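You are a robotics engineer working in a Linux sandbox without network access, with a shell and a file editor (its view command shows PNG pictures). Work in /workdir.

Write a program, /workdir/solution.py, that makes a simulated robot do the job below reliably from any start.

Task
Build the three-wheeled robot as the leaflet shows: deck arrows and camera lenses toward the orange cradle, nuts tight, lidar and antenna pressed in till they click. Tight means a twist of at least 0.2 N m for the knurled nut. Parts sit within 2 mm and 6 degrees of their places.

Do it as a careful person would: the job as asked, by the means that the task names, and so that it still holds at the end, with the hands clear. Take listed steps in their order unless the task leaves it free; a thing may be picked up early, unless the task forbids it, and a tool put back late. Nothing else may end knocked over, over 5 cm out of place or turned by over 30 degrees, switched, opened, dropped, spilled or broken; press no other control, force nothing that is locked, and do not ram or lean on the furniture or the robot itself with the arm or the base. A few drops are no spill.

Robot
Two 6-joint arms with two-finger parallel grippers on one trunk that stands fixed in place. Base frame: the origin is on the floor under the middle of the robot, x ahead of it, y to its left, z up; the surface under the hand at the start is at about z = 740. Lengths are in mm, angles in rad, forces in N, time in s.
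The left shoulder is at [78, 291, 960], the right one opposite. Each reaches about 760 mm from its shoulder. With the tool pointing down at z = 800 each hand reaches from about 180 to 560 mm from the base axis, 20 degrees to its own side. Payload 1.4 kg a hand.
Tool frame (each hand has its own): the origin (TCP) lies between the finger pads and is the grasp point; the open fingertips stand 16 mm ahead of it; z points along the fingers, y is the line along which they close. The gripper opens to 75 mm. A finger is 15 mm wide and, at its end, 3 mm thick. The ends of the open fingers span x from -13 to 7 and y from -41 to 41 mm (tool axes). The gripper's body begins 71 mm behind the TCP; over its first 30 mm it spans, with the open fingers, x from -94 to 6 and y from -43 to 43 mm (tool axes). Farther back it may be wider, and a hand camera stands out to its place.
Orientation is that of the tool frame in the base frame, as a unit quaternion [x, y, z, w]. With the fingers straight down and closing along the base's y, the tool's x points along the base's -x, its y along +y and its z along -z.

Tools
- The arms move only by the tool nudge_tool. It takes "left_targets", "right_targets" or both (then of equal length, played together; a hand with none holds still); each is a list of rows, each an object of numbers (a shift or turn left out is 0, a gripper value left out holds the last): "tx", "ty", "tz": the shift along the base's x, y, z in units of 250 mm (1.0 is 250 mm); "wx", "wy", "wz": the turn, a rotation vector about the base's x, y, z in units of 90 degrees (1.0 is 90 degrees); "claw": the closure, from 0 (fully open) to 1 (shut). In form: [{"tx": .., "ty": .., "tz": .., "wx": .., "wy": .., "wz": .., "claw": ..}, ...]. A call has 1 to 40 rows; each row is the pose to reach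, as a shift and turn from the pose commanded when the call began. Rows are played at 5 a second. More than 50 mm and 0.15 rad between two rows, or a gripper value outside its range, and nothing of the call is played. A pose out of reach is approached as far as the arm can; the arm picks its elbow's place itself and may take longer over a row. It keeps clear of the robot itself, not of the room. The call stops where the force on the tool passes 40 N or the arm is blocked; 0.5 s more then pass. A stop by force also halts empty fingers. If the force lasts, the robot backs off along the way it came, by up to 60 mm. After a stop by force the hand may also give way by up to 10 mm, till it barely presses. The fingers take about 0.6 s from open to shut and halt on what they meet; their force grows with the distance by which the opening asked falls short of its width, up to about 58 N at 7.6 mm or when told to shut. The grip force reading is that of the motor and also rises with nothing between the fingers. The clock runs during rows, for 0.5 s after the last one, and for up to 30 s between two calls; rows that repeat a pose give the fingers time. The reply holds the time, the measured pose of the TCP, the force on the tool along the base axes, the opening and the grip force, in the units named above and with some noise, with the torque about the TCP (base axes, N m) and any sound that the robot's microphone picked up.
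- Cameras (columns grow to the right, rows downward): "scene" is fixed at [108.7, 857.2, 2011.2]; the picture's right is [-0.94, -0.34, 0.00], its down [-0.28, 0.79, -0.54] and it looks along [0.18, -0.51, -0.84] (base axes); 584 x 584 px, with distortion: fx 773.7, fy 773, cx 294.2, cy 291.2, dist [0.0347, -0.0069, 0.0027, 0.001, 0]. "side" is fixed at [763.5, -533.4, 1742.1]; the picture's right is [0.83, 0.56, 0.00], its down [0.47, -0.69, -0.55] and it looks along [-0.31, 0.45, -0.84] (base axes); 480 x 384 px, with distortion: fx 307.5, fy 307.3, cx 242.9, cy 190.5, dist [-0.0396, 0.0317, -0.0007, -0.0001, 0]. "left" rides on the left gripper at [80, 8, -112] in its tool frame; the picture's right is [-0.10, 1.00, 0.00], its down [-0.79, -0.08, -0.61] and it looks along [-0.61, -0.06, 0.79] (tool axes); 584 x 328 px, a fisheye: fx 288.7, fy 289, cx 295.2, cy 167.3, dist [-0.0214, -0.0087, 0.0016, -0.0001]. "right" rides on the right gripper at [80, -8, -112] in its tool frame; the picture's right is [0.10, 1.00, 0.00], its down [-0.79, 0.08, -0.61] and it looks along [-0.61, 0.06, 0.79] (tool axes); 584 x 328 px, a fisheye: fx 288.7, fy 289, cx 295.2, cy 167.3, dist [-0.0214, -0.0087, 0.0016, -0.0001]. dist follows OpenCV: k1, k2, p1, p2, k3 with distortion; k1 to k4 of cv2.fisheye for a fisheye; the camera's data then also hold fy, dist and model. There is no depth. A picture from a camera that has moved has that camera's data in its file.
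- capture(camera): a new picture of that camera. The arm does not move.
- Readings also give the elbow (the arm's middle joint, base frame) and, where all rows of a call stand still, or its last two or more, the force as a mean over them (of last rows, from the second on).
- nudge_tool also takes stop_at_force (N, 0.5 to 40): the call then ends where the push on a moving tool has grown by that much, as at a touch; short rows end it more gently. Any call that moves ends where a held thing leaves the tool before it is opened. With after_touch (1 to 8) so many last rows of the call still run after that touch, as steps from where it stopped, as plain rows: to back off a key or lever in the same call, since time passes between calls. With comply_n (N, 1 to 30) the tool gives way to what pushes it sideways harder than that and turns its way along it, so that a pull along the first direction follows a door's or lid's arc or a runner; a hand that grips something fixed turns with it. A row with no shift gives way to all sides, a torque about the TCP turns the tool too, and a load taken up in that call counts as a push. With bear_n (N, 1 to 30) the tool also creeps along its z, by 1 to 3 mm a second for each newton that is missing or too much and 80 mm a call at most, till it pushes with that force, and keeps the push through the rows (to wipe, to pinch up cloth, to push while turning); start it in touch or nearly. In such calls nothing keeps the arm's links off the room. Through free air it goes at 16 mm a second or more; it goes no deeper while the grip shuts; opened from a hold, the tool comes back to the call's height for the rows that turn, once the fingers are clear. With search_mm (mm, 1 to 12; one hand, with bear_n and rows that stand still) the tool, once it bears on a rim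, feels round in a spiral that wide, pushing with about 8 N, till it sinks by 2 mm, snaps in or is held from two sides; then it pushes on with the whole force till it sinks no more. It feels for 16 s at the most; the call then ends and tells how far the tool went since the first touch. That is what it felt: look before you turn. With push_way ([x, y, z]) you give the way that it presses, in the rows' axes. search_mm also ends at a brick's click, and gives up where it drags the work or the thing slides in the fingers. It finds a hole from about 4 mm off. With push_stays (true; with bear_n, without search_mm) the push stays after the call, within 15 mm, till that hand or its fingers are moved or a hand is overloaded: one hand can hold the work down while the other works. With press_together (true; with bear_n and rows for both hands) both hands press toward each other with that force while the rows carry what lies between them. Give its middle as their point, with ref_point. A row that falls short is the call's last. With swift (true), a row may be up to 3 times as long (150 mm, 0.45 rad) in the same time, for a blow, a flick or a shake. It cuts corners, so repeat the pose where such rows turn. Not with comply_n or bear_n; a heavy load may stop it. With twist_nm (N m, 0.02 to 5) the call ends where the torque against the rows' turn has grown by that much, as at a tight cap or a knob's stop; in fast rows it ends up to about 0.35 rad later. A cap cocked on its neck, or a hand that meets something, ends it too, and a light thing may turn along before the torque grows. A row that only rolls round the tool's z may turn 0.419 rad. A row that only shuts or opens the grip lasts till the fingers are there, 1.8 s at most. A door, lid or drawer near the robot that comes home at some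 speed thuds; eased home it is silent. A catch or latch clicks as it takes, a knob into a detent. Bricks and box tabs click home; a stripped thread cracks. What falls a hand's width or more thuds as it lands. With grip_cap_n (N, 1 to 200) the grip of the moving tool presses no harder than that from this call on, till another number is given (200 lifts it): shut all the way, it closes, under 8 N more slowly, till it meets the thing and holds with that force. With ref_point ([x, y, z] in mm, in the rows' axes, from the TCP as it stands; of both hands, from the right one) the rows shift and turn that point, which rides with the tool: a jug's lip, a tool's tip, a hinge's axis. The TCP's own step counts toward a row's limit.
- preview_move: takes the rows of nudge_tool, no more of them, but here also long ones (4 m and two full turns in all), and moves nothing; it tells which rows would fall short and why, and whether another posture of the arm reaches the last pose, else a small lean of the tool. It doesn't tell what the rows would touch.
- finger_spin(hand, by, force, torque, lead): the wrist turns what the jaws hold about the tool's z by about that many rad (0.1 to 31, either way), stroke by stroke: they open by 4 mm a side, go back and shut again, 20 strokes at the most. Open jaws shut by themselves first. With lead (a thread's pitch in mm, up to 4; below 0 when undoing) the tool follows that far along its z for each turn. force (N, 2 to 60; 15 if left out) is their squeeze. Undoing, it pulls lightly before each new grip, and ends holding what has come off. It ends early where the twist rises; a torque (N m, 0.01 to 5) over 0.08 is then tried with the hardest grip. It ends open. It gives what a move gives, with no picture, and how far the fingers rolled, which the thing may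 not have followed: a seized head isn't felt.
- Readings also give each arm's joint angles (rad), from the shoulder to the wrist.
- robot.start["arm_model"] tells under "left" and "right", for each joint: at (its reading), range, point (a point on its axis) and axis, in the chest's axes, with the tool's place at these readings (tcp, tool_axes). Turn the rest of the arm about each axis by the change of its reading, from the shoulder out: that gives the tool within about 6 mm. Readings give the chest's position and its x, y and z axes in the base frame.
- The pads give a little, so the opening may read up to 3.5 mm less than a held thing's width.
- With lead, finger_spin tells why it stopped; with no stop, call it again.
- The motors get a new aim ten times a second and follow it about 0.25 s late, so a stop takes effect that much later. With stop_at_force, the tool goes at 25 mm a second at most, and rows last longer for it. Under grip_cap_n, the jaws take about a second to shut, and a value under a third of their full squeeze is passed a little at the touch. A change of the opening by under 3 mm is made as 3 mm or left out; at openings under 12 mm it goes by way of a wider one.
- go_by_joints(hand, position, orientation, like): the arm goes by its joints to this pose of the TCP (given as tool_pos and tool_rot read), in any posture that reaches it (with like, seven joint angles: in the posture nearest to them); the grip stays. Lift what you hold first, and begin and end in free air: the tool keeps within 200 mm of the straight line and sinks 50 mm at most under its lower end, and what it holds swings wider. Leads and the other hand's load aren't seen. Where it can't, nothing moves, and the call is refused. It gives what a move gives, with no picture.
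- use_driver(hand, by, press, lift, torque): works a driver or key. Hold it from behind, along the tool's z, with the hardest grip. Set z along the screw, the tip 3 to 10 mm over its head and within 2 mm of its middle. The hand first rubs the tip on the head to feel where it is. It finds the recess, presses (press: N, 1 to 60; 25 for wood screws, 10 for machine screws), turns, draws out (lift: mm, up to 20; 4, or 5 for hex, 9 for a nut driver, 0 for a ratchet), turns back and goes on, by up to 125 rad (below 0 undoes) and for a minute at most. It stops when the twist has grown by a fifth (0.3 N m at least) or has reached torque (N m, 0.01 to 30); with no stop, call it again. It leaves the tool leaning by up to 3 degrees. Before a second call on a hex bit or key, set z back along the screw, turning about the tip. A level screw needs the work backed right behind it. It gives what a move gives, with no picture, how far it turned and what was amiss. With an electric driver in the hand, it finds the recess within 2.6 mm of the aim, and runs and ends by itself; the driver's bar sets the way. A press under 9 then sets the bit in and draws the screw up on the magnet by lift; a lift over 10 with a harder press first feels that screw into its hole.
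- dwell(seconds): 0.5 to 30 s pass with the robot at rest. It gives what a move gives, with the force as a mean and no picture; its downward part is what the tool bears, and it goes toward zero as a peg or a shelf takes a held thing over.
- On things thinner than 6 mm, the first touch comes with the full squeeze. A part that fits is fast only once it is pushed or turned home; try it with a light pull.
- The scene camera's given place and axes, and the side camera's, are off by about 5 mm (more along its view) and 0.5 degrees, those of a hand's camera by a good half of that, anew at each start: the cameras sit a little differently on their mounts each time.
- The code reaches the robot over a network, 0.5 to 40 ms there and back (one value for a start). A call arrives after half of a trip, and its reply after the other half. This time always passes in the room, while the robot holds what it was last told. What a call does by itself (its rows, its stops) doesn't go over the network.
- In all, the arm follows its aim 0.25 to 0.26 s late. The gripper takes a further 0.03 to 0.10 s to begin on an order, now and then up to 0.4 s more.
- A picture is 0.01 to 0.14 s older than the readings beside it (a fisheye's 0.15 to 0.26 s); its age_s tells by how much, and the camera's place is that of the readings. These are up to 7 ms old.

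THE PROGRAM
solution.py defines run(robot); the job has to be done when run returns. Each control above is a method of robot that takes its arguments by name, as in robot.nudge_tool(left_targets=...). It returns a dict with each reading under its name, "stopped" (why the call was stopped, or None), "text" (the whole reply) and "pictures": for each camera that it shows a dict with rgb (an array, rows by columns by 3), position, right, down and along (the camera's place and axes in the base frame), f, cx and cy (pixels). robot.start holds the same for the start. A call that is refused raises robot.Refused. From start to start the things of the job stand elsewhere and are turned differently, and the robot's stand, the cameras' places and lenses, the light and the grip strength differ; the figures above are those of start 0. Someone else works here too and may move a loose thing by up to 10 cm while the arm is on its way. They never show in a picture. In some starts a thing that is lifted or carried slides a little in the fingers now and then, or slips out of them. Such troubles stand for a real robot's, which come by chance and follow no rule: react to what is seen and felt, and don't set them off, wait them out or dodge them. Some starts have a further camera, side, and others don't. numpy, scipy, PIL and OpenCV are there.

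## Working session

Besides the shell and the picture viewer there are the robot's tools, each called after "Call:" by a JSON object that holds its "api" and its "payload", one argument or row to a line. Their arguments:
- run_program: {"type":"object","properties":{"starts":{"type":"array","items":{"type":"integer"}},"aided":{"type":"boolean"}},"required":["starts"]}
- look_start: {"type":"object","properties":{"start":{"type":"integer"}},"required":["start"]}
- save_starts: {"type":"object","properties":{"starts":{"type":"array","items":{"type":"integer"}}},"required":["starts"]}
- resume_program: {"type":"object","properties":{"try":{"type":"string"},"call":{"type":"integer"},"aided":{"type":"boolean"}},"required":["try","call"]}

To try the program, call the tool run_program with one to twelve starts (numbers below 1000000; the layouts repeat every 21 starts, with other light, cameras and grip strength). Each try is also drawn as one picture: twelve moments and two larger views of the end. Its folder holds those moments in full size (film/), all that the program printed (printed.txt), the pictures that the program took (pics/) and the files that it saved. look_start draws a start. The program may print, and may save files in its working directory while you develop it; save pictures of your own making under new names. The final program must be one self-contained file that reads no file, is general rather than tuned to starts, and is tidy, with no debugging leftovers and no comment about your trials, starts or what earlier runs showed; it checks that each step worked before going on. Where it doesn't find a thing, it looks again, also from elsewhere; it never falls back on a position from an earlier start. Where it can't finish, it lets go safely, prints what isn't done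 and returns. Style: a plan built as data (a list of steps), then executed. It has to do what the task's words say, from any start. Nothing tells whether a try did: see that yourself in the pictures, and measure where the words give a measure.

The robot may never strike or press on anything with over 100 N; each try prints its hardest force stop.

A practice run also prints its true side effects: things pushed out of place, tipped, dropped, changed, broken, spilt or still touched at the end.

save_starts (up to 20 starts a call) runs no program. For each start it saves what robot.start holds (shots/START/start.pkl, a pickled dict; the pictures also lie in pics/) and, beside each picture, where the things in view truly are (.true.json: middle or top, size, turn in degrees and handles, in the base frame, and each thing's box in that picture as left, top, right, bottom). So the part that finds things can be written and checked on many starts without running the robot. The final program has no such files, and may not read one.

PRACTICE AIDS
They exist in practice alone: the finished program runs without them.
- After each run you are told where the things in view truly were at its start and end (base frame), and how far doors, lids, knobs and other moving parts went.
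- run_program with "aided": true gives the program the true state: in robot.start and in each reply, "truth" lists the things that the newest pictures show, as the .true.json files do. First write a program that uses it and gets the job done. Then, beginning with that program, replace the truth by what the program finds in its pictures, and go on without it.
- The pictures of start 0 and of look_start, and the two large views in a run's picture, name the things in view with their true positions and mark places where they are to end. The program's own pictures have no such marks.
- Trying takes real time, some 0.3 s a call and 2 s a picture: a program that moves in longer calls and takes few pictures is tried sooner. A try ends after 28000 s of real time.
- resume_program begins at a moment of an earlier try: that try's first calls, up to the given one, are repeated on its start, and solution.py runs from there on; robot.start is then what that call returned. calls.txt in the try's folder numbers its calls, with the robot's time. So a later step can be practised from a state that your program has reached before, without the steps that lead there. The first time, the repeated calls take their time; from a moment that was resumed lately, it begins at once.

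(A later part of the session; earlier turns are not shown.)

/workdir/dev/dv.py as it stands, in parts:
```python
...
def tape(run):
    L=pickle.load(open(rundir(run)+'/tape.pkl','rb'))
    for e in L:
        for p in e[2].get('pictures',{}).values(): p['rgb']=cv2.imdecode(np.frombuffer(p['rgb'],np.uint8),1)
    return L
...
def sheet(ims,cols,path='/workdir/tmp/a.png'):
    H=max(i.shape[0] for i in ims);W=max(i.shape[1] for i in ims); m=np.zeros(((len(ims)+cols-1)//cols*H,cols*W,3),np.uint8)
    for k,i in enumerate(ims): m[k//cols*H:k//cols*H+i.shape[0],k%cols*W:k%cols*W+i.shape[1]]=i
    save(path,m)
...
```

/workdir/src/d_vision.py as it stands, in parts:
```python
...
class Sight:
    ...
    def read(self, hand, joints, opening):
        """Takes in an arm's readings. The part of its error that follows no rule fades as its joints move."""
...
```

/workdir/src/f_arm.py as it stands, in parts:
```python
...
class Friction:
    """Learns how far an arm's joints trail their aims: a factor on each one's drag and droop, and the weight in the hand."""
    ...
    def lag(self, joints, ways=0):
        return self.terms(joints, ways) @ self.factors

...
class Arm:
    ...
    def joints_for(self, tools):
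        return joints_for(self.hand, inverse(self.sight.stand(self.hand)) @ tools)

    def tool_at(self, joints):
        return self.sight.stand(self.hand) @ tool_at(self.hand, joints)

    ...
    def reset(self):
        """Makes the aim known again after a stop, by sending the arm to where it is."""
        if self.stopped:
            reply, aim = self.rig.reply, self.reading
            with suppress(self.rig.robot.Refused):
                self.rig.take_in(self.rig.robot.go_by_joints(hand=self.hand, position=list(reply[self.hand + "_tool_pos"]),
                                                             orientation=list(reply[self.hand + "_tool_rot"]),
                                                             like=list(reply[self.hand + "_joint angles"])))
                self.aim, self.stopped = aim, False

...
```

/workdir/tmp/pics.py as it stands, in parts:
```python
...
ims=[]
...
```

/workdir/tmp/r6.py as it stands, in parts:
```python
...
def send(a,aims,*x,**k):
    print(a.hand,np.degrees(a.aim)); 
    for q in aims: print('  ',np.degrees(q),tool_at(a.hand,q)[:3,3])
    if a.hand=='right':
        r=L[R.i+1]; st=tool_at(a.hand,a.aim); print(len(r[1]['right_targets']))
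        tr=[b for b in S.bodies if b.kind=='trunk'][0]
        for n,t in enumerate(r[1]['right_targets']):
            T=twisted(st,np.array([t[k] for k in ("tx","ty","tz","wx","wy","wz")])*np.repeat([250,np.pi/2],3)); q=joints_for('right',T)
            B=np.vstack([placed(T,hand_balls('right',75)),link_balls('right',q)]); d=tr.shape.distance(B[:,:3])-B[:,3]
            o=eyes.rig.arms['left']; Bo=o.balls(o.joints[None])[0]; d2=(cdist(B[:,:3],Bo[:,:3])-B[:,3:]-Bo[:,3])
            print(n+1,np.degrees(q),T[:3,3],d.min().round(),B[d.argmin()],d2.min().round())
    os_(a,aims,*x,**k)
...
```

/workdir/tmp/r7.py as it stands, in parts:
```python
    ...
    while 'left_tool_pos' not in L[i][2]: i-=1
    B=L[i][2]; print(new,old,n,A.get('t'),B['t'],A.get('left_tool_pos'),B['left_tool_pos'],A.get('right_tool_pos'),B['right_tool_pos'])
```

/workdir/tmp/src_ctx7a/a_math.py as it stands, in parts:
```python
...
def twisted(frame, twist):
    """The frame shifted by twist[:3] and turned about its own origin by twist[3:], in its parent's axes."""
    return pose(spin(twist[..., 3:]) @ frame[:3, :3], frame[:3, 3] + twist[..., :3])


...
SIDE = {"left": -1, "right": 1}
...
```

View /workdir/tmp/a.png

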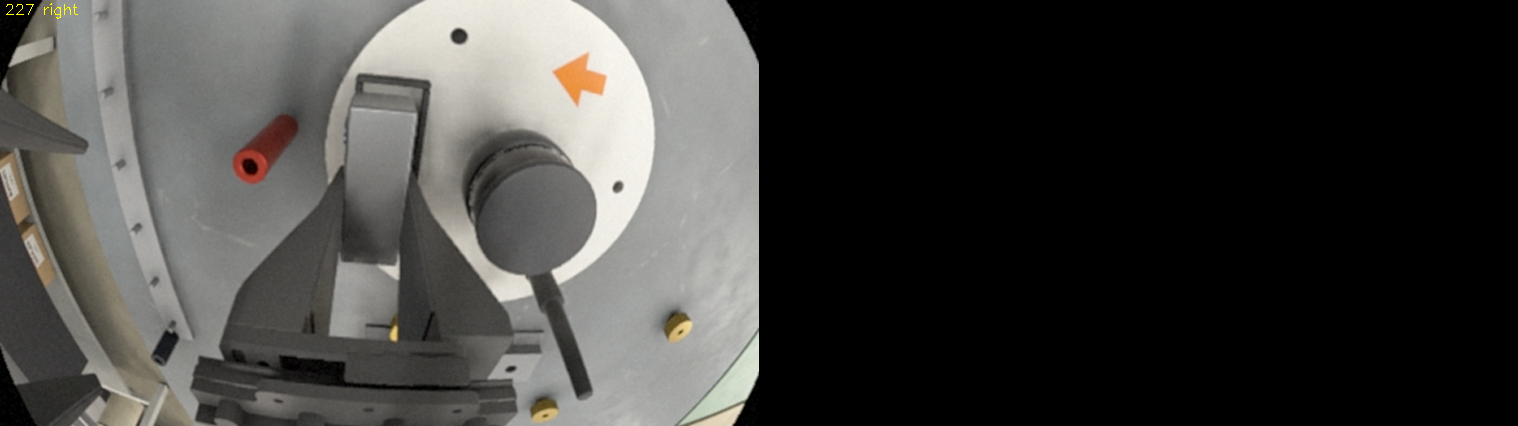

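```bash
cd /workdir && cat src/d_vision.py
```

```text
# ---------------------------------------------------------------- pictures

class Picture:
    """One picture with its lens, and with what the arms hid from it."""

    def __init__(self, camera, data):
        self.camera, self.rgb = camera, np.asarray(data["rgb"])
        self.focal = np.array([data["f"], data.get("fy", data["f"])])
        self.centre = np.array([data["cx"], data["cy"]])
        self.fisheye = data.get("model") == "fisheye"
        self.dist = np.asarray(data.get("dist", np.zeros(5)), float)
        u, _, v = np.linalg.svd(np.array([data["right"], data["down"], data["along"]], float).T)
        self.read_pose = pose(u @ v, data["position"])
        self.size = np.array(self.rgb.shape[1::-1])
        self.tones = self.posture = None
        self.fingers, self.hands, self.links = [], [], np.zeros((0, 4))

    def balance(self, bench_colour):
        smooth = cv2.GaussianBlur(self.rgb.astype(np.float32), (0, 0), 0.6)
        self.tones = (smooth / bench_colour @ TO_TONES).astype(np.float32)

    def pixels(self, points):
        """Pixels of points that are given in the camera's frame."""
        k = self.dist
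        if self.fisheye:
            off = np.hypot(points[..., 0], points[..., 1]) + 1e-9
            angle = np.minimum(np.arctan2(off, points[..., 2]), 1.4)
            flat = points[..., :2] * (angle * np.polyval([*k[3::-1], 1], angle ** 2) / off)[..., None]
        else:
            x, y = (np.clip(points[..., i] / np.maximum(points[..., 2], 1e-3), -1.3, 1.3) for i in (0, 1))
            r2 = x * x + y * y
            gain = np.polyval([k[4], k[1], k[0], 1], r2)
            flat = np.stack([x * gain + 2 * k[2] * x * y + k[3] * (r2 + 2 * x * x),
                             y * gain + k[2] * (r2 + 2 * y * y) + 2 * k[3] * x * y], -1)
        return flat * self.focal + self.centre

    def rays(self, pixels):
        matrix = np.array([[self.focal[0], 0, self.centre[0]], [0, self.focal[1], self.centre[1]], [0, 0, 1]])
        undo = cv2.fisheye.undistortPoints if self.fisheye else cv2.undistortPoints
        flat = undo(np.ascontiguousarray(pixels, float).reshape(-1, 1, 2), matrix, self.dist)[:, 0]
        return unit(np.c_[flat, np.ones(len(flat))])

    def shows(self, pixels, border=3, vignette=True):
        inside = ((pixels > border) & (pixels < self.size - 1 - border)).all(-1)
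        if self.fisheye and vignette:
            inside &= norm((pixels - self.centre) / self.focal, axis=-1) < 0.98
        return inside


def sample(image, pixels):
    """The image's values at a two-dimensional array of pixels."""
    pixels = np.asarray(pixels, np.float32)
    return cv2.remap(image, pixels[..., 0], pixels[..., 1], cv2.INTER_LINEAR, borderMode=cv2.BORDER_REPLICATE)


def explained(seen, expected, material):
    """Like likeness, but a face may also lie in shadow, or something unknown may cover it."""
    plain = (material == MATERIAL["bench"]) | (material == MATERIAL["fixture"])
    dimmed = expected - np.where(plain, 0.24, 0.45)[..., None].astype(np.float32) * np.array([1, 0, 0], np.float32)
    shadow = np.where(plain, MATERIAL["shadow"], material)
    anything = 2.6 - 8 * (abs(seen[..., 1]) + abs(seen[..., 2])).clip(0, 0.3)
    return np.maximum(np.maximum(likeness(seen, expected, material), likeness(seen, dimmed, shadow) - 1), anything)


# ---------------------------------------------------------------- what is known, and how well

# How far the joints truly are from their readings, as mean and spread in degrees: a fixed zero, sag for
# each N m of load, play against the last motion, and a rest that follows no rule.
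JOINT_ERRORS = {
    "zero": ((0, 0, 0, 0, 0, 0), (0.6, 0.6, 0.7, 2.6, 2.2, 2.6)),
    "sag": ((0, 0.03, 0, 0.7, 1.0, 0), (0, 0.04, 0.08, 0.3, 0.6, 0)),
    "play": ((-0.15, -0.04, -0.03, -0.25, -0.1, -0.25), (0.07, 0.07, 0.07, 0.2, 0.1, 0.15)),
    "rest": ((0, 0, 0, 0, 0, 0), (0.08, 0.08, 0.1, 0.25, 0.15, 0.15)),
}
EDGE_COUNT, EDGE_NOISE = 30, 0.45
GRAIN = 0.65  # Close up, edges are measured in steps of this length, and not in pixels.


class Belief:
    """A Kalman filter over named blocks of six numbers, each a pose or a plain vector."""

    def __init__(self):
        self.values, self.slots, self.cov = {}, {}, np.zeros((0, 0))

    def copy(self):
        twin = Belief()
        twin.values, twin.slots, twin.cov = dict(self.values), dict(self.slots), self.cov.copy()
        return twin

    def span(self, name):
        return slice(6 * self.slots[name], 6 * self.slots[name] + 6)

    def put(self, name, value, cov, follows=None):
        """(Re)defines a block whose error is noise of this covariance plus a linear map of other blocks' errors."""
        if name not in self.slots:
            self.slots[name] = min(set(range(len(self.slots) + 1)) - set(self.slots.values()))
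            self.cov = np.pad(self.cov, (0, max(0, 6 * self.slots[name] + 6 - len(self.cov))))
        mapping = self.matrix(follows or {})
        cross, span = mapping @ self.cov, self.span(name)
        self.cov[span], self.cov[:, span] = cross, cross.T
        self.cov[span, span] = cross @ mapping.T + cov
        self.values[name] = value

    def loosen(self, name, cov):
        self.cov[self.span(name), self.span(name)] += cov

    def drop(self, name):
        self.slots.pop(name, None)
        self.values.pop(name, None)

    def matrix(self, parts):
        out = np.zeros((6, len(self.cov)))
        for name, part in parts.items():
            out[:, self.span(name)] += part
        return out

    def observe(self, matrix, surprise, noise):
        """Takes in a measurement of a linear map of the error."""
        cross = self.cov @ matrix.T
        gain = cross @ np.linalg.inv(matrix @ cross + noise)
        self.values = self.stepped(self.values, gain @ surprise)
        self.cov -= gain @ cross.T

    def stepped(self, values, step):
        return {name: twisted(value, step[self.span(name)]) if value.ndim == 2 else value + step[self.span(name)]
                for name, value in values.items()}


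@dataclass(eq=False)
class Body:
    """A rigid thing. Its pose is a block of the belief, in the base frame or in that of the hand that holds it."""
    kind: str
    shape: Shape
    hand: str = None
    seated: bool = False

    @property
    def name(self):
        return KINDS[self.kind].name


@dataclass
class Posture:
    """An arm as it was read, and the factors by which the blocks of its error model turn its joints."""
    hand: str
    joints: np.ndarray
    tool: np.ndarray
    factors: dict


@dataclass
class Edges:
    """Points on a body's visible edges, with the edges found across each of them in a picture."""
    index: np.ndarray
    pixels: np.ndarray
    normals: np.ndarray
    slopes: np.ndarray
    steps: np.ndarray
    filters: np.ndarray
    trust: np.ndarray
    offsets: np.ndarray = None
    scores: np.ndarray = None


class Sight:
    """Keeps the belief about arms, cameras and bodies, and corrects it from pictures."""

    def __init__(self):
        self.belief, self.bodies, self.postures, self.openings = Belief(), [], {}, {}
        self.bench_colours, self.station = {}, shift(470, 0, BENCH)
        self.random = np.random.default_rng(1)
        self.fingers = {}
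        for hand in HANDS:
            for block, (mean, sigma) in JOINT_ERRORS.items():
                self.belief.put((hand, block), radians(mean), np.diag(radians(sigma) ** 2))
            self.belief.put((hand, "base"), pose(at=arm_base(hand)) @ turn("y", radians(-0.85)), spread(8, 8, 3, 0.4, 0.5, 0.1))
            self.belief.put((hand, "mount"), np.eye(4), spread(1.8, 1.8, 3.5, 0.25, 0.25, 0.25))
            self.fingers[hand] = [Body(kind, SHAPES[kind], hand) for kind in ("finger+", "finger-", "palm")]
        self.add("trunk", np.eye(4), np.zeros((6, 6)))

    # ---- arms and cameras

    def read(self, hand, joints, opening):
        """Takes in an arm's readings. The part of its error that follows no rule fades as its joints move."""
        old = self.postures.get(hand)
        play = np.zeros(6)
        if old:
            travel = joints - old.joints
            travel *= abs(travel) > 0.0015
            play = np.clip(old.factors[hand, "play"] + travel / 0.004, -1, 1)
            keep = np.exp(-abs(travel) / 0.25 - norm(travel) / 1.0 - 0.05 * (travel != 0))
            block = hand, "rest"
            self.belief.put(block, self.belief.values[block] * keep,
                            np.diag(radians(JOINT_ERRORS["rest"][1]) ** 2 * (1 - keep ** 2)), {block: np.diag(keep)})
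        self.postures[hand] = Posture(hand, joints, tool_at(hand, joints), self.factors(hand, joints, play))
        self.openings[hand] = opening
        for body, side in zip(self.fingers[hand], (0.5, -0.5, 0)):
            self.belief.put(body, shift(y=side * opening), spread(0.1, 0.3, 0.1, 0.02, 0.02, 0.02))

    @staticmethod
    def factors(hand, joints, play):
        return {(hand, "zero"): np.ones(6), (hand, "sag"): gravity_load(hand, joints),
                (hand, "play"): play, (hand, "rest"): np.ones(6)}

    def joint_error(self, factors):
        return sum(self.belief.values[block] * factor for block, factor in factors.items())

    def take(self, camera, data):
        picture = Picture(camera, data)
        if camera in HANDS:
            now = self.postures[camera]
            rest = camera, "rest"
            self.belief.put(picture, self.belief.values[rest], np.diag(radians([0.02] * 6) ** 2), {rest: np.eye(6)})
            factors = {picture if block == rest else block: factor for block, factor in now.factors.items()}
            picture.posture = Posture(camera, now.joints, picture.read_pose, factors)
            picture.fingers = [(body.shape, inverse(picture.read_pose) @ now.tool @ self.belief.values[body])
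                               for body in self.fingers[camera]]
        elif camera not in self.belief.values:
            self.belief.put(camera, np.eye(4), spread(5, 5, 8, 0.5, 0.5, 0.5))
        others = [hand for hand in HANDS if hand != camera]
        picture.hands = [(body.shape, self.where(body)) for hand in others for body in self.fingers[hand]]
        picture.links = np.vstack([link_balls(hand, self.joints(hand)) for hand in others])
        picture.balance(self.bench_colour(picture))
        return picture

    def bench_colour(self, picture):
        pixels = np.stack(np.meshgrid(*(np.arange(6, n, 12) for n in picture.size)), -1).reshape(-1, 2)
        pixels = pixels[picture.shows(pixels)]
        _, material, _ = self.cast(picture, picture.rays(pixels))
        colours = picture.rgb[pixels[:, 1], pixels[:, 0]][material == MATERIAL["bench"]].astype(float)
        if len(colours) > 40:
            level = colours.sum(1)
            middling = (level >= np.percentile(level, 35)) & (level <= np.percentile(level, 70))
            self.bench_colours[picture.camera] = np.median(colours[middling], axis=0) + 1
        return self.bench_colours.get(picture.camera, np.full(3, 125.0))

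    def true_frame(self, posture, local=np.eye(4)):
        """Where a frame that rides on the tool truly is, and how that depends on the blocks."""
        joints = posture.joints + self.joint_error(posture.factors)
        frame = tool_at(posture.hand, joints) @ inverse(tool_at(posture.hand, posture.joints)) @ posture.tool
        stand, base = self.stand(posture.hand), (posture.hand, "base")
        slopes = twist_axes(stand) @ jacobian(posture.hand, joints, (frame @ local)[:3, 3])
        parts = {block: slopes * factor for block, factor in posture.factors.items()}
        return stand @ frame, {**parts, base: twist_at((stand @ frame @ local - self.belief.values[base])[:3, 3])}

    def stand(self, hand):
        """Takes poses from where the arm should stand to where it does."""
        return self.belief.values[hand, "base"] @ pose(at=-arm_base(hand))

    def joints(self, hand):
        """The arm's true joint angles."""
        return self.postures[hand].joints + self.joint_error(self.postures[hand].factors)

    def linked(self, thing):
        """Pose of a body or of a picture's camera in the base frame, and its slopes by the blocks."""
        if isinstance(thing, Picture):
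            block = (thing.camera, "mount") if thing.posture else thing.camera
            local = self.belief.values[block]
            parent, parts = self.true_frame(thing.posture, local) if thing.posture else (thing.read_pose, {})
        else:
            block, local = thing, self.belief.values[thing]
            parent, parts = self.true_frame(self.postures[thing.hand], local) if thing.hand else (np.eye(4), {})
        return parent @ local, {**parts, block: twist_axes(parent)}

    def where(self, thing):
        return self.linked(thing)[0]

    def tool(self, hand):
        return self.true_frame(self.postures[hand])[0]

    def relation(self, body, other):
        """Matrix from the belief's error to the body's twist against another thing, about the body's origin."""
        (frame, parts), (other_frame, other_parts) = self.linked(body), self.linked(other)
        offset = frame[:3, 3] - other_frame[:3, 3]
        return self.belief.matrix(parts) - twist_at(offset) @ self.belief.matrix(other_parts)

    # ---- bodies

    def add(self, kind, frame, cov, follows=None):
        body = Body(kind, SHAPES[kind])
        self.bodies.append(body)
        self.belief.put(body, frame, cov, follows)
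        return body

    def forget(self, thing):
        self.belief.drop(thing)
        if thing in self.bodies:
            self.bodies.remove(thing)

    def attach(self, body, hand, grasp):
        """The pads centre a part and turn it square to them; along them it stays as it was."""
        slip = twist_between(np.eye(4), inverse(self.tool(hand)) @ self.where(body) @ grasp) * (1, 0, 1, 0, 1, 0)
        body.hand = hand
        self.belief.put(body, twisted(np.eye(4), slip) @ inverse(grasp), np.zeros((6, 6)))
        self.loosen_grip(body, spread(1.2, 0.4, 1.2, 1.5, 2, 1.5))

    def loosen_grip(self, body, cov):
        lever = twist_at(self.belief.values[body][:3, 3])
        self.belief.loosen(body, lever @ cov @ lever.T)

    def release(self, body, cov):
        frame, parts = self.linked(body)
        body.hand = None
        self.belief.put(body, frame, cov, parts)

    def tie(self, body, base, frame, cov):
        """Takes the body to be at this frame, give or take the covariance, and to share the errors of the base."""
        base_frame, parts = self.linked(base)
        lever = twist_at(frame[:3, 3] - base_frame[:3, 3])
        self.belief.put(body, frame, cov, {block: lever @ part for block, part in parts.items()})

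    def nudge(self, bodies, step, cov):
        """Takes these bodies to have moved as one by this step, give or take a twist about the first."""
        origin, levers = self.where(bodies[0])[:3, 3], np.zeros((len(self.belief.cov), 6))
        for body in bodies:
            levers[self.belief.span(body)] = twist_at(self.where(body)[:3, 3] - origin)
            self.belief.values[body] = pose(at=step) @ self.belief.values[body]
        self.belief.cov += levers @ cov @ levers.T

    def on_bench(self, points, margin=5):
        spot = carry(inverse(self.station), points)[..., :2]
        return ((spot > BENCH_AREA[0] + margin) & (spot < BENCH_AREA[1] - margin)).all(-1)

    def cast(self, picture, rays, skip=None):
        """Depth, material and normal that each ray of the picture should meet."""
        camera = self.where(picture)
        origin, ways = camera[:3, 3], rays @ camera[:3, :3].T
        depth = np.where(ways[:, 2] < -0.01, (BENCH - origin[2]) / np.minimum(ways[:, 2], -0.01), 1e5)
        spots = origin + ways * depth[:, None]
        beside_trunk = (spots[:, 0] < 205) & (abs(spots[:, 1]) < 460)
        material = np.select([~self.on_bench(spots), beside_trunk], [MATERIAL["unknown"], MATERIAL["gloom"]], MATERIAL["bench"])
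        normal = np.tile(UP, (len(rays), 1))
        toward = picture.links[:, :3] - origin
        along = ways @ toward.T
        covered = (((toward ** 2).sum(1) - along ** 2 < (picture.links[:, 3] + 12) ** 2) & (along > 0)).any(1)
        depth[covered], material[covered] = 1, MATERIAL["unknown"]
        scene = [(body.shape, self.where(body)) for body in self.bodies if body is not skip] + picture.hands
        if picture.posture:
            unmounted = camera @ inverse(self.belief.values[picture.camera, "mount"])
            scene += [(shape, unmounted @ local) for shape, local in picture.fingers]
        for shape, frame in scene:
            toward = carry(frame, shape.middle) - origin
            along = ways @ toward
            near = np.flatnonzero((toward @ toward - along ** 2 < shape.radius ** 2) & (along > -shape.radius))
            if len(near):
                far, stuff, facing = shape.hit(carry(inverse(frame), origin), ways[near] @ frame[:3, :3])
                closer = far < depth[near]
                near = near[closer]
                depth[near], material[near], normal[near] = far[closer], stuff[closer], facing[closer] @ frame[:3, :3].T
        return depth, material, normal

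    def presence(self, picture, body):
        """How much better the picture's colours agree with the body than with its absence, and over how many pixels."""
        shape, frame, camera = body.shape, self.where(body), self.where(picture)
        relative = inverse(camera) @ frame
        points = carry(relative, shape.skin)
        rays, depth, pixels = unit(points), norm(points, axis=1), picture.pixels(points)
        facing = -(shape.skin_normals @ relative[:3, :3].T * rays).sum(1)
        seen = np.flatnonzero((facing > 0.1) & picture.shows(pixels))
        if len(seen):
            seen = seen[self.cast(picture, rays[seen])[0] > depth[seen] - 2]
        if not len(seen):
            return 0.0, 0.0
        found = shades(sample(picture.tones, pixels[None, seen])[0])
        _, behind, normal = self.cast(picture, rays[seen], body)
        material = shape.skin_materials[seen]
        gain = (likeness(found, shades(lit(material, shape.skin_normals[seen] @ frame[2, :3])), material)
                - explained(found, shades(lit(behind, normal[:, 2])), behind))
        area = shape.skin_areas()[seen] * facing[seen] * (picture.focal[0] / depth[seen]) ** 2
        return np.clip(gain, -4, 6) @ area / area.sum(), area.sum()

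    # ---- fitting a body to a picture

    def edges(self, picture, body, most=320):
        """The body's edges that the picture should show, with the step in tones that is expected across each."""
        shape, frame, camera = body.shape, self.where(body), self.where(picture)
        relative = inverse(camera) @ frame
        toward = shape.edge_points - inverse(relative)[:3, 3]
        front = [(faces * toward).sum(1) < 0 for faces in shape.edge_faces]
        index = np.flatnonzero(np.where(shape.edge_round, front[0] != front[1], front[0] | front[1]))
        points = carry(relative, shape.edge_points[index])
        pixels = picture.pixels(points)
        ways = picture.pixels(points + 0.2 * shape.edge_ways[index] @ relative[:3, :3].T) - pixels
        seen = np.flatnonzero(picture.shows(pixels) & (norm(ways, axis=1) * norm(points, axis=1) > 0.05 * picture.focal[0]))
        grain = np.clip(GRAIN * picture.focal[0] / norm(points, axis=1), 1, 3)[:, None]
        cells = np.c_[pixels[seen] // (2.5 * np.median(grain)), np.arctan2(ways[seen, 1], ways[seen, 0]) % np.pi // 0.8]
        seen = seen[np.unique(cells, axis=0, return_index=True)[1]]
        seen = self.random.permutation(seen)[:3 * most]
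        if len(seen):
            seen = seen[self.cast(picture, unit(points[seen]))[0] > norm(points[seen], axis=1) - 0.7][:int(1.4 * most)]
        if len(seen) < 6:
            return None
        index, points, pixels, grain = index[seen], points[seen], pixels[seen], grain[seen]
        normals = unit(ways[seen])[:, ::-1] * (1, -1) * grain
        beside = pixels + np.array([-1.6, -0.3, 0.3, 1.6])[:, None, None] * normals
        depth, material, facing = (a.reshape(4, len(seen), *a.shape[1:]) for a in self.cast(picture, picture.rays(beside)))
        tones = lit(material, facing[..., 2])
        steps = tones[2] - tones[1]
        varies = np.hypot(*(MATERIAL_TABLE[material[1:3], 3] * tones[1:3, :, 0] + 0.05))
        filters = steps / np.c_[varies, [0.12] * len(seen), [0.12] * len(seen)] ** 2
        trust = np.sqrt((filters * steps).sum(1))
        trust[(material == MATERIAL["rubber"]).any(0)] *= 0.3
        real = (material[1] != material[2]) | ((facing[1] * facing[2]).sum(1) < 0.8) | (abs(depth[1] - depth[2]) > 6)
        clutter = norm(tones[0] - tones[1], axis=1) + norm(tones[3] - tones[2], axis=1)
        usable = real & (clutter < 0.6 * norm(steps, axis=1) + 0.05)
        gripper = material == MATERIAL["gripper"]
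        usable &= gripper[1] != gripper[2] if body.kind.startswith("finger") else ~gripper.any(0)
        gradient = np.stack([(picture.pixels(points + 0.1 * way) - pixels) * 10 for way in camera[:3, :3]], -1)
        gradient = (gradient * normals[..., None]).sum(1) / grain ** 2
        slopes = np.c_[gradient, np.cross(carry(camera, points) - frame[:3, 3], gradient)]
        keep = np.flatnonzero(usable)[:most]
        if len(keep) < 6:
            return None
        return Edges(*(a[keep] for a in (index, pixels, normals, slopes, steps, filters, trust)))

    @staticmethod
    def search(picture, edges, reach):
        """Finds the likeliest few edges across each point."""
        offsets = np.arange(-reach - 1.5, reach + 1.6, 0.5)
        line = edges.pixels[:, None] + offsets[:, None] * edges.normals[:, None]
        along = (edges.normals[:, ::-1] * (1, -1))[:, None]
        profile = sum(sample(picture.tones, line + k * along) for k in (-1, 0, 1)) / 3
        change = profile[:, 4:] - profile[:, :-4]
        sure = edges.trust > 0.9
        expected = np.maximum((edges.filters * edges.steps).sum(1), 1e-6)
        response = np.where(sure[:, None], (change * edges.filters[:, None]).sum(2) / (0.5 * expected[:, None]),
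                            abs(change[..., 0]) / 0.2)
        before, middle, after = response[:, :-2], response[:, 1:-1], response[:, 2:]
        peak = (middle > before) & (middle >= after) & (middle > 0.12) & picture.shows(line[:, 3:-3], 1)
        exact = offsets[3:-3] + 0.25 * (after - before) / np.maximum(2 * middle - before - after, 1e-6)
        score = np.where(peak, np.tanh(1.6 * middle), 0)
        best = np.argsort(-score / (1 + (exact / (1.5 * reach)) ** 2), axis=1)[:, :3 if reach < 8 else 5]
        edges.offsets = np.clip(np.take_along_axis(exact, best, 1), -99, 99)
        edges.scores = np.take_along_axis(score, best, 1)

    def match(self, edges, cov, reach):
        """The twist that best lays the edges on those found: information, its gradient and the share matched."""
        weight = np.clip(edges.trust / 2, 0.25, 1)
        weight *= min(1, EDGE_COUNT / weight.sum())
        root = np.linalg.cholesky(cov)
        slopes = edges.slopes @ root

        def agree(guesses, width):
            misses = edges.offsets - (guesses @ slopes.T)[..., None]
            fits = edges.scores / (1 + (misses / width) ** 2) ** 2
            best = fits.argmax(-1)[..., None]
            fits, misses = (np.take_along_axis(a, best, -1)[..., 0] for a in (fits, misses))
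            return fits * weight, misses, 2 * fits @ weight - (guesses ** 2).sum(1) / 2

        guesses = np.zeros((1, 6))
        if reach > 6:
            tried = self.random.normal(size=(40 * int(reach), 6))
            guesses = np.vstack([guesses, tried[np.argsort(-agree(tried, max(2, reach / 6))[2])[:int(reach)]]])
        for width in np.r_[np.geomspace(max(2.5, reach / 5), 1.3, 8), 1.3, 1.3]:
            fits, misses, _ = agree(guesses, width)
            fits = fits / (EDGE_NOISE * width / 1.3) ** 2
            guesses = guesses + np.linalg.solve(np.einsum("gn,ni,nj->gij", fits, slopes, slopes, optimize=True) + np.eye(6),
                                                ((fits * misses) @ slopes - guesses)[..., None])[..., 0]
        fits, misses, merit = agree(guesses, 1.3)
        best = merit.argmax()
        share = agree(guesses[best:best + 1], 2.0)[0].sum() / weight.sum()
        weighted = edges.slopes.T * fits[best] / EDGE_NOISE ** 2
        return weighted @ edges.slopes, weighted @ (misses[best] + slopes @ guesses[best]), share

    def fit(self, picture, body, least=0.45):
        """Corrects the belief by the body's edges in the picture, if at least that share of them is found.

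        Gives the share, 0 if it is less, and None where the picture shows too little of the body.
        """
        belief = self.belief
        prior, step, slack = belief.values, np.zeros(len(belief.cov)), np.inf
        for _ in range(5):
            edges = self.edges(picture, body)
            if edges is None:
                belief.values = prior
                return None
            relation = self.relation(body, picture)
            cross = belief.cov @ relation.T
            cov, done = relation @ cross + spread(0.02, 0.02, 0.02, 0.01, 0.01, 0.01), relation @ step
            unsure = np.sqrt(np.percentile(((edges.slopes @ cov) * edges.slopes).sum(1), 80))
            if min(slack, unsure) > 7:
                step, slack = cross @ np.linalg.solve(cov, Canvas(self, picture, body).align(self, body, cov)), 4
                belief.values = belief.stepped(prior, step)
                continue
            slack = min(slack, unsure)
            reach = np.ceil(2.8 * slack + 2.5)
            self.search(picture, edges, reach)
            information, gradient, share = self.match(edges, cov * (slack / unsure) ** 2, reach)
            gain = cross @ np.linalg.inv(np.eye(6) + information @ cov)
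            step, slack = gain @ (gradient + information @ done), 1.2
            belief.values = belief.stepped(prior, step)
            if np.percentile(abs(edges.slopes @ (relation @ step - done)), 90) < 1.2:
                break
        if not body.kind.startswith("finger"): note("   fit", picture.camera, body.kind, share, len(edges.index), self.presence(picture, body), "moved", relation @ step * np.repeat([1, 57.3], 3), "sd", np.sqrt(np.diag(cov)) * np.repeat([1, 57.3], 3))  #dbg
        if share < least:
            belief.values = prior
            return 0.0
        belief.cov -= gain @ information @ cross.T
        belief.cov = (belief.cov + belief.cov.T) / 2
        return share
```

```bash
cd /workdir && grep -E "^\[2(0[7-9]|1[0-9]|2[0-9]|3[0-8]) " runs/026_start14/notes.txt | grep -v "finger\|chassis" | sed 's/  */ /g' | cut -c1-220 | grep "stereo\|rub\|approach" ; python - <<'E'
exec(open('/workdir/dev/dv.py').read())
L=tape(26)
print([(i+41,e[1]['camera']) for i,e in enumerate(L) if e[0]=='capture' and 205<i+41<270])
E
```

```text
[207 234s] fit right stereo 0.80 178 (2.73 4591.09) moved [0.2 0.62 0.86 0.55 0.18 0.54] sd [0.47 0.59 0.43 0.62 0.6 0.3 ]
[207 234s] plan stereo direct 0.45 best 0.45 pick 0.28 seat 0.41
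[210 238s] fit right stereo 0.91 94 (0.35 3615.83) moved [ 0.35 -0.12 -0.29 -0.17 -0.01 -0.01] sd [0.34 0.38 0.44 0.34 0.44 0.27]
[213 240s] fit right stereo 0.81 93 (0.16 4775.91) moved [ 0.18 -0.2 -0.06 -0.01 -0.04 0.13] sd [0.28 0.28 0.36 0.28 0.43 0.18]
[219 246s] fit right stereo 0.90 46 (-0.10 5527.42) moved [0.51 0.31 0.16 0.12 0.24 0.29] sd [1.06 2.74 1.98 3.69 1.68 1.56]
[222 252s] fit right stereo 0.72 46 (1.12 5774.13) moved [-0.59 1.52 6.75 -0.03 0.19 0.47] sd [0.83 2.28 1.94 3.17 1.45 0.68]
[227 262s] fit right stereo 0.72 35 (0.99 5827.38) moved [-0.33 0.24 0.47 -0.02 -0.37 0.21] sd [0.78 0.66 0.97 1.11 1.41 0.56]
[227 262s] fit left stereo 0.18 115 (0.61 1892.26) moved [-0.89 -0.67 -0.49 -0.1 0.9 -0.03] sd [0.82 0.33 1. 0.35 1.37 0.46]
[228 263s] approach [-3.49 0.14 7.41 -1.21 4.24 0.12] lean [-1.3 4.09 0. ]
[229 264s] rub 0 [-2.97 1.39 6.47 -1.13 4.41 0.31] swing 7 lag [ 0.99 2.31 -0.35 -0.22 0.64 0.04]
[230 266s] rub 1 [-3.03 -0.16 6.38 -0.95 4.89 0.03] swing 7.00 lag [-0.72 2.34 0.18 -0.89 0.86 0.15]
[231 267s] rub 2 [-2.83 2.01 5.99 -1.11 5.05 0.43] swing 8.58 lag [ 1.16 2.66 0.38 -1.1 0.62 0.04]
[232 269s] rub 3 [-2.43 -0.49 6.23 -0.22 5.17 -0.41] swing 9.91 lag [-0.79 2.69 0.47 -1.19 1.64 0.16]
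[233 271s] rub 4 [-1.12 6.46 6.25 -1.13 4.92 1.22] swing 11.11 lag [ 0.8 1.72 0.62 -1.19 0.63 0.04]
[234 273s] rub 5 [-1.07 -0.17 5.35 0.11 5.17 -0.43] swing 10.53 lag [-0.81 1.26 0.57 -1.14 1.94 0.27]
[235 275s] rub 6 [-1.32 7.98 5.07 -0.14 5.22 0.91] swing 10.08 lag [ 0.91 1.68 0.45 -1.15 1.65 0.05]
[236 277s] rub 7 [-1. 2.73 5.08 0.31 5.22 -0.07] swing 9.02 lag [-0.92 1.59 0.36 -1.12 2.15 0.26]
[237 278s] rub 8 [-2.18 6.41 0.44 -0.87 5.5 1.05] swing 9.12 lag [ 0.65 1.14 0.21 -0.52 0.83 0.04]
[(207, 'right'), (210, 'right'), (213, 'right'), (219, 'right'), (222, 'right'), (226, 'right'), (227, 'left'), (263, 'right'), (264, 'left'), (268, 'right')]
```

```bash
cd /workdir && python - <<'E'
exec(open('/workdir/dev/dv.py').read())
L=tape(26); ims=[]
for n in (219,222,226,227):
    e=L[n-41]; c=e[1]['camera']; im=e[2]['pictures'][c]['rgb']
    im=(255*(im/255.)**.7).astype(np.uint8)
    if c=='right': im=im[20:260,200:400]
    else: im=im[40:280,190:390]
    im=cv2.resize(im,None,fx=2.2,fy=2.2,interpolation=cv2.INTER_CUBIC); cv2.putText(im,f"{n} {c}",(4,14),0,.5,(255,255,0),1); ims.append(im)
sheet(ims,4)
E
cat tmp/pics.py
```

```text
# pics.py RUN scale cols idx... : pictures of a tape by call number (resumed runs: offset by base)
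exec(open('/workdir/dev/dv.py').read())
import re
run=sys.argv[1]; sc=float(sys.argv[2]); cols=int(sys.argv[3]); L=tape(run)
base=int(re.match(r'\[(\d+)',open(rundir(run)+'/notes.txt').read())[1]); base=base if base>20 else 0
caps=[i+base for i,e in enumerate(L) if e[0]=='capture']
want=[]
for a in sys.argv[4:]:
    lo,_,hi=a.partition('-'); want+=[c for c in caps if int(lo)<=c<=int(hi or lo)]
ims=[]
for c in want:
    cam=L[c-base][1]['camera']; im=L[c-base][2]['pictures'][cam]['rgb']
    im=cv2.resize((255*(im/255.)**.75).astype(np.uint8),None,fx=sc,fy=sc,interpolation=cv2.INTER_CUBIC); cv2.putText(im,f'{c} {cam}',(4,14),0,.5,(255,255,0),1); ims.append(im)
print(want); sheet(ims,cols)
```

View /workdir/tmp/a.png

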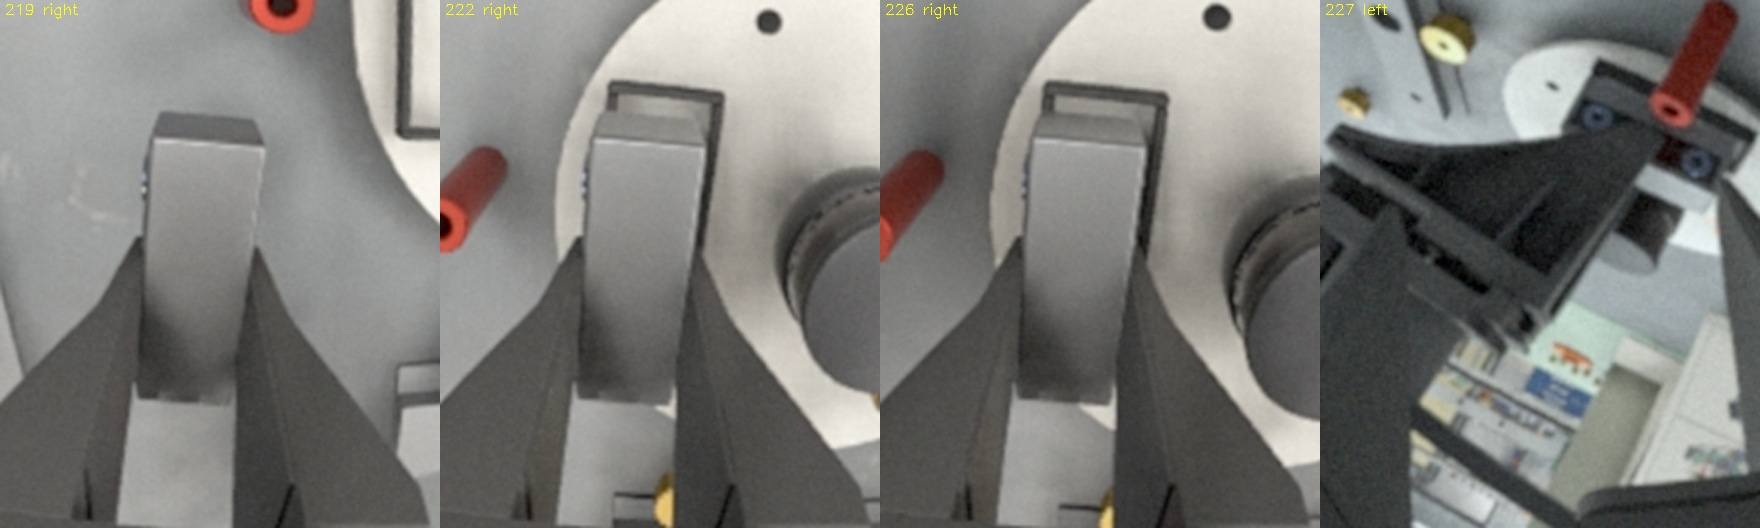

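```bash
cd /workdir && python - <<'E'
exec(open('/workdir/dev/dv.py').read())
L=tape(26)
np.set_printoptions(precision=2,suppress=True,linewidth=200)
for n in list(range(123,134))+list(range(140,148)):
    name,kw,r,_=L[n-41]
    if name=='capture': print(n,name); continue
    rows=kw.get('right_targets')
    last=rows and np.array([rows[-1][k] for k in ('tx','ty','tz','wx','wy','wz')])*np.repeat([250,90],3)
    print(n,name,len(rows or []),last,np.array(r['right_tool_pos']),np.array(r['right_force']),np.degrees(r['right_joint angles']),r['right_gripper_width'])
E
```

```text
123 dwell 0 None [ 517.8 -420.2  844.7] [-4.3  0.7  0.1] [-22.52  52.08   0.    61.82  64.57  82.1   71.79] 24.0
124 capture
125 nudge_tool 3 [ -8.62  13.64 -17.12   0.67   1.57   4.38] [ 513.6 -413.7  834.6] [-2.6  0.7  1.1] [-22.    52.6    0.    63.2   63.83  81.99  70.3 ] 24.0
126 dwell 0 None [ 513.2 -413.6  833.6] [-2.3  0.8  1.7] [-22.    52.71   0.    63.2   63.83  81.99  70.07] 24.0
127 capture
128 nudge_tool 10 [  0.05   0.02 -37.2    0.04   0.42  -2.73] [ 515.8 -414.   801. ] [ 0.  -0.4  2.3] [-21.89  55.12   0.    66.52  57.7   81.88  71.39] 24.0
129 nudge_tool 3 [-1.52 -6.28 -1.99 -2.19  0.82 -0.37] [ 515.  -415.4  797. ] [-1.9  0.3  1.2] [-21.89  55.41   0.    66.58  57.41  82.51  71.51] 24.0
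130 nudge_tool 3 [-9.21  0.28  4.62  3.92  0.26  0.97] [ 509.9 -416.6  796.3] [2.  0.3 0.8] [-22.8   55.52   0.    67.09  57.81  81.19  70.59] 24.0
131 nudge_tool 3 [10.97 -4.36  8.73 -0.75 -2.2   0.53] [ 515.7 -418.6  804.1] [-4.3  2.6  0.7] [-22.8   55.41   0.    65.49  58.5   80.67  70.02] 24.0
132 nudge_tool 2 [0. 0. 0. 0. 0. 0.] [ 515.8 -418.6  804. ] [-3.3  2.6  0.3] [-22.92  55.41   0.    65.49  58.38  80.62  69.79] 32.0
133 nudge_tool 10 [ 7.75 -3.16 74.49 -1.47 -3.43 -0.  ] [ 515.3 -417.8  850.9] [ 0.3 -0.4 -1.7] [-22.8   51.91   0.    61.02  66.18  80.62  69.9 ] 32.0
140 nudge_tool 2 [-1.2   0.35 -1.65  0.09  0.35  0.61] [ 513.5 -414.6  834.3] [-2.9  1.4 -1. ] [-17.02  47.21   0.    70.47  60.39  97.12  90.18] 24.0
141 nudge_tool 5 [ 8.42 -2.68 27.54 -1.04 -3.6  -2.01] [ 515.2 -415.   838.9] [ 6.8 -1.9 -0.6] [-17.02  46.7    0.    70.3   60.5   97.12  90.53] 24.0
142 nudge_tool 13 [ -7.42   2.12 -64.28   0.99   3.13  -0.15] [ 513.6 -415.3  799.7] [-1.3  0.2  0.9] [-17.07  49.62   0.    74.2   54.09  97.17  90.99] 24.0
143 nudge_tool 4 [12.74  2.39 10.62  1.27 -2.47  2.35] [ 519.3 -415.7  803.6] [-5.4  2.   1. ] [-17.07  49.62   0.    73.51  53.8   96.77  90.41] 24.0
144 nudge_tool 3 [-12.7    3.95  -9.28   0.66   2.19   0.56] [ 514.  -414.2  799. ] [1.4 0.5 1.8] [-17.07  49.68   0.    74.43  53.69  96.72  89.78] 24.0
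145 nudge_tool 5 [10.9  -3.45 28.03 -1.03 -3.63 -2.41] [ 515.  -414.   801.1] [ 2.  -1.5 -0.9] [-17.07  49.5    0.    74.31  53.8   96.6   90.3 ] 24.0
146 nudge_tool 1 [ -3.07   1.81 -12.11  -0.21   1.87   1.23] [ 514.6 -413.9  800.2] [ 1.   0.6 -0.6] [-17.02  49.5    0.    74.43  53.69  96.72  90.3 ] 24.0
147 nudge_tool 2 [0. 0. 0. 0. 0. 0.] [ 514.7 -413.5  800.1] [-0.7 -0.6  0.2] [-17.02  49.5    0.    74.43  53.69  96.72  90.3 ] 8.2
```

```bash
cd /workdir && cat > tmp/lags.py <<'E'
# lags.py RUN base hand from to [reset call]: aims and lags by call
exec(open('/workdir/dev/dv.py').read())
np.set_printoptions(precision=2,suppress=True,linewidth=200)
run,base,hand,a,b=sys.argv[1],int(sys.argv[2]),sys.argv[3],int(sys.argv[4]),int(sys.argv[5])
L=tape(run); s=SIDE[hand]
def Q(r): q=np.array(r[hand+'_joint angles']); return np.array([s*q[0],q[1],q[3],q[4],s*(q[5]-np.pi/2),s*q[6]])
q=Q(L[0][2]); T=tool_at(hand,q); F=Friction(hand)
for i,(name,kw,r,_) in enumerate(L):
    if name=='capture' or 'refused' in r: continue
    if name=='go_by_joints' and kw['hand']==hand: T=tool_at(hand,q)
    rows=kw.get(hand+'_targets')
    if rows: T=twisted(T,np.array([rows[-1][k] for k in ('tx','ty','tz','wx','wy','wz')])*np.repeat([250,np.pi/2],3))
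    n=Q(r); aim=joints_for(hand,T)
    if a<=i+base<=b and rows: print(i+base,len(rows),'moved',np.degrees(n-q),'lag',np.degrees(aim-n),'model+',np.degrees(F.lag(n,1))[1:4],'-',np.degrees(F.lag(n,-1))[1:4])
    q=n
E
python tmp/lags.py 26 41 right 122 147;python tmp/lags.py 26 41 right 208 215
```

```text
122 31 moved [-35.29  17.76 -23.89   6.76  -6.99 150.8 ] lag [-0.29  0.98 -0.69 -0.11 -0.95  0.9 ] model+ [1.46 0.77 0.92] - [-2.1  -1.22 -0.83]
125 3 moved [ 0.52  0.52  1.38 -0.74 -0.11 -1.49] lag [ 0.43  1.38  0.29 -0.45 -0.87 -0.79] model+ [1.46 0.77 0.94] - [-2.1  -1.2  -0.84]
128 10 moved [ 0.11  2.41  3.32 -6.13 -0.11  1.32] lag [ 0.26  1.34  1.1  -0.94 -0.68  0.83] model+ [1.47 0.75 0.94] - [-2.12 -1.18 -0.83]
129 3 moved [ 0.    0.29  0.06 -0.29  0.63  0.11] lag [ 0.27  1.06  0.89 -0.6   1.02  1.12] model+ [1.47 0.75 0.94] - [-2.12 -1.18 -0.83]
130 3 moved [-0.92  0.11  0.52  0.4  -1.32 -0.92] lag [-0.35  0.94  0.38  1.11 -1.1  -0.6 ] model+ [1.47 0.75 0.96] - [-2.11 -1.17 -0.84]
131 3 moved [ 0.   -0.11 -1.6   0.69 -0.52 -0.57] lag [-0.35  1.06 -0.29  0.47 -0.75 -0.57] model+ [1.48 0.76 0.94] - [-2.12 -1.18 -0.83]
132 2 moved [-0.11  0.    0.   -0.11 -0.06 -0.23] lag [-0.23  1.06 -0.29  0.58 -0.69 -0.34] model+ [1.48 0.76 0.94] - [-2.12 -1.18 -0.83]
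133 10 moved [ 0.11 -3.5  -4.47  7.79  0.    0.11] lag [-0.33 -1.81 -1.46  1.07 -0.68 -0.43] model+ [1.46 0.77 0.93] - [-2.1  -1.21 -0.83]
134 6 moved [ 6.3  -5.79  8.48 -4.47 16.16 21.6 ] lag [ 0.29 -1.93  0.59 -0.18  1.2   1.3 ] model+ [1.4  0.78 0.89] - [-2.01 -1.22 -0.82]
137 4 moved [-0.4   0.29  0.8  -1.32  0.23 -0.63] lag [-0.5   1.52  0.58 -0.41  0.89 -0.83] model+ [1.41 0.77 0.89] - [-2.01 -1.22 -0.82]
140 2 moved [ 0.    0.8   0.06  0.11  0.   -0.63] lag [-0.38  0.92  0.53 -0.35  0.89 -0.64] model+ [1.41 0.77 0.9 ] - [-2.02 -1.21 -0.82]
141 5 moved [ 0.   -0.52 -0.17  0.11  0.    0.34] lag [-0.38 -2.08  0.7  -0.42  0.9   1.05] model+ [1.41 0.77 0.89] - [-2.02 -1.21 -0.82]
142 13 moved [-0.06  2.92  3.9  -6.42  0.06  0.46] lag [-0.35  1.19  0.72 -0.8   0.84  0.72] model+ [1.42 0.75 0.9 ] - [-2.04 -1.18 -0.82]
143 4 moved [ 0.    0.   -0.69 -0.29 -0.4  -0.57] lag [-0.35  1.19 -0.9  -0.46 -0.8  -1.  ] model+ [1.42 0.76 0.88] - [-2.04 -1.19 -0.81]
144 3 moved [ 0.    0.06  0.92 -0.11 -0.06 -0.63] lag [-0.35  1.14  0.35 -0.28 -0.73 -0.94] model+ [1.42 0.75 0.9 ] - [-2.04 -1.18 -0.82]
145 5 moved [ 0.   -0.17 -0.11  0.11 -0.11  0.52] lag [-0.35 -2.27  0.46 -0.34 -0.61  0.97] model+ [1.42 0.75 0.9 ] - [-2.04 -1.18 -0.82]
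146 1 moved [ 0.06  0.    0.11 -0.11  0.11  0.  ] lag [-0.06 -0.35 -0.44  0.26 -0.03  0.03] model+ [1.42 0.75 0.9 ] - [-2.04 -1.18 -0.82]
147 2 moved [0. 0. 0. 0. 0. 0.] lag [-0.06 -0.35 -0.44  0.26 -0.03  0.03] model+ [1.42 0.75 0.9 ] - [-2.04 -1.18 -0.82]
208 17 moved [-22.57  15.01 -11.92  15.7  -17.42  77.23] lag [-0.63  0.73 -0.79  0.73 -0.98  1.13] model+ [0.84 0.64 0.92] - [-1.15 -0.97 -0.83]
211 5 moved [-0.23  4.58  2.23 -7.16  0.23  0.23] lag [-0.33  0.77  0.55 -0.52  0.98  0.88] model+ [0.87 0.59 0.92] - [-1.19 -0.89 -0.83]
214 6 moved [ 0.46  4.13  0.97 -5.21 -0.23 -0.4 ] lag [ 0.33  0.74  0.55 -0.33 -0.94 -0.8 ] model+ [0.9  0.55 0.91] - [-1.23 -0.82 -0.83]
215 1 moved [-0.06 -0.11  0.    0.    0.    0.  ] lag [ 0.04 -0.12 -0.17  0.17 -0.03  0.02] model+ [0.9  0.55 0.91] - [-1.23 -0.82 -0.82]
```

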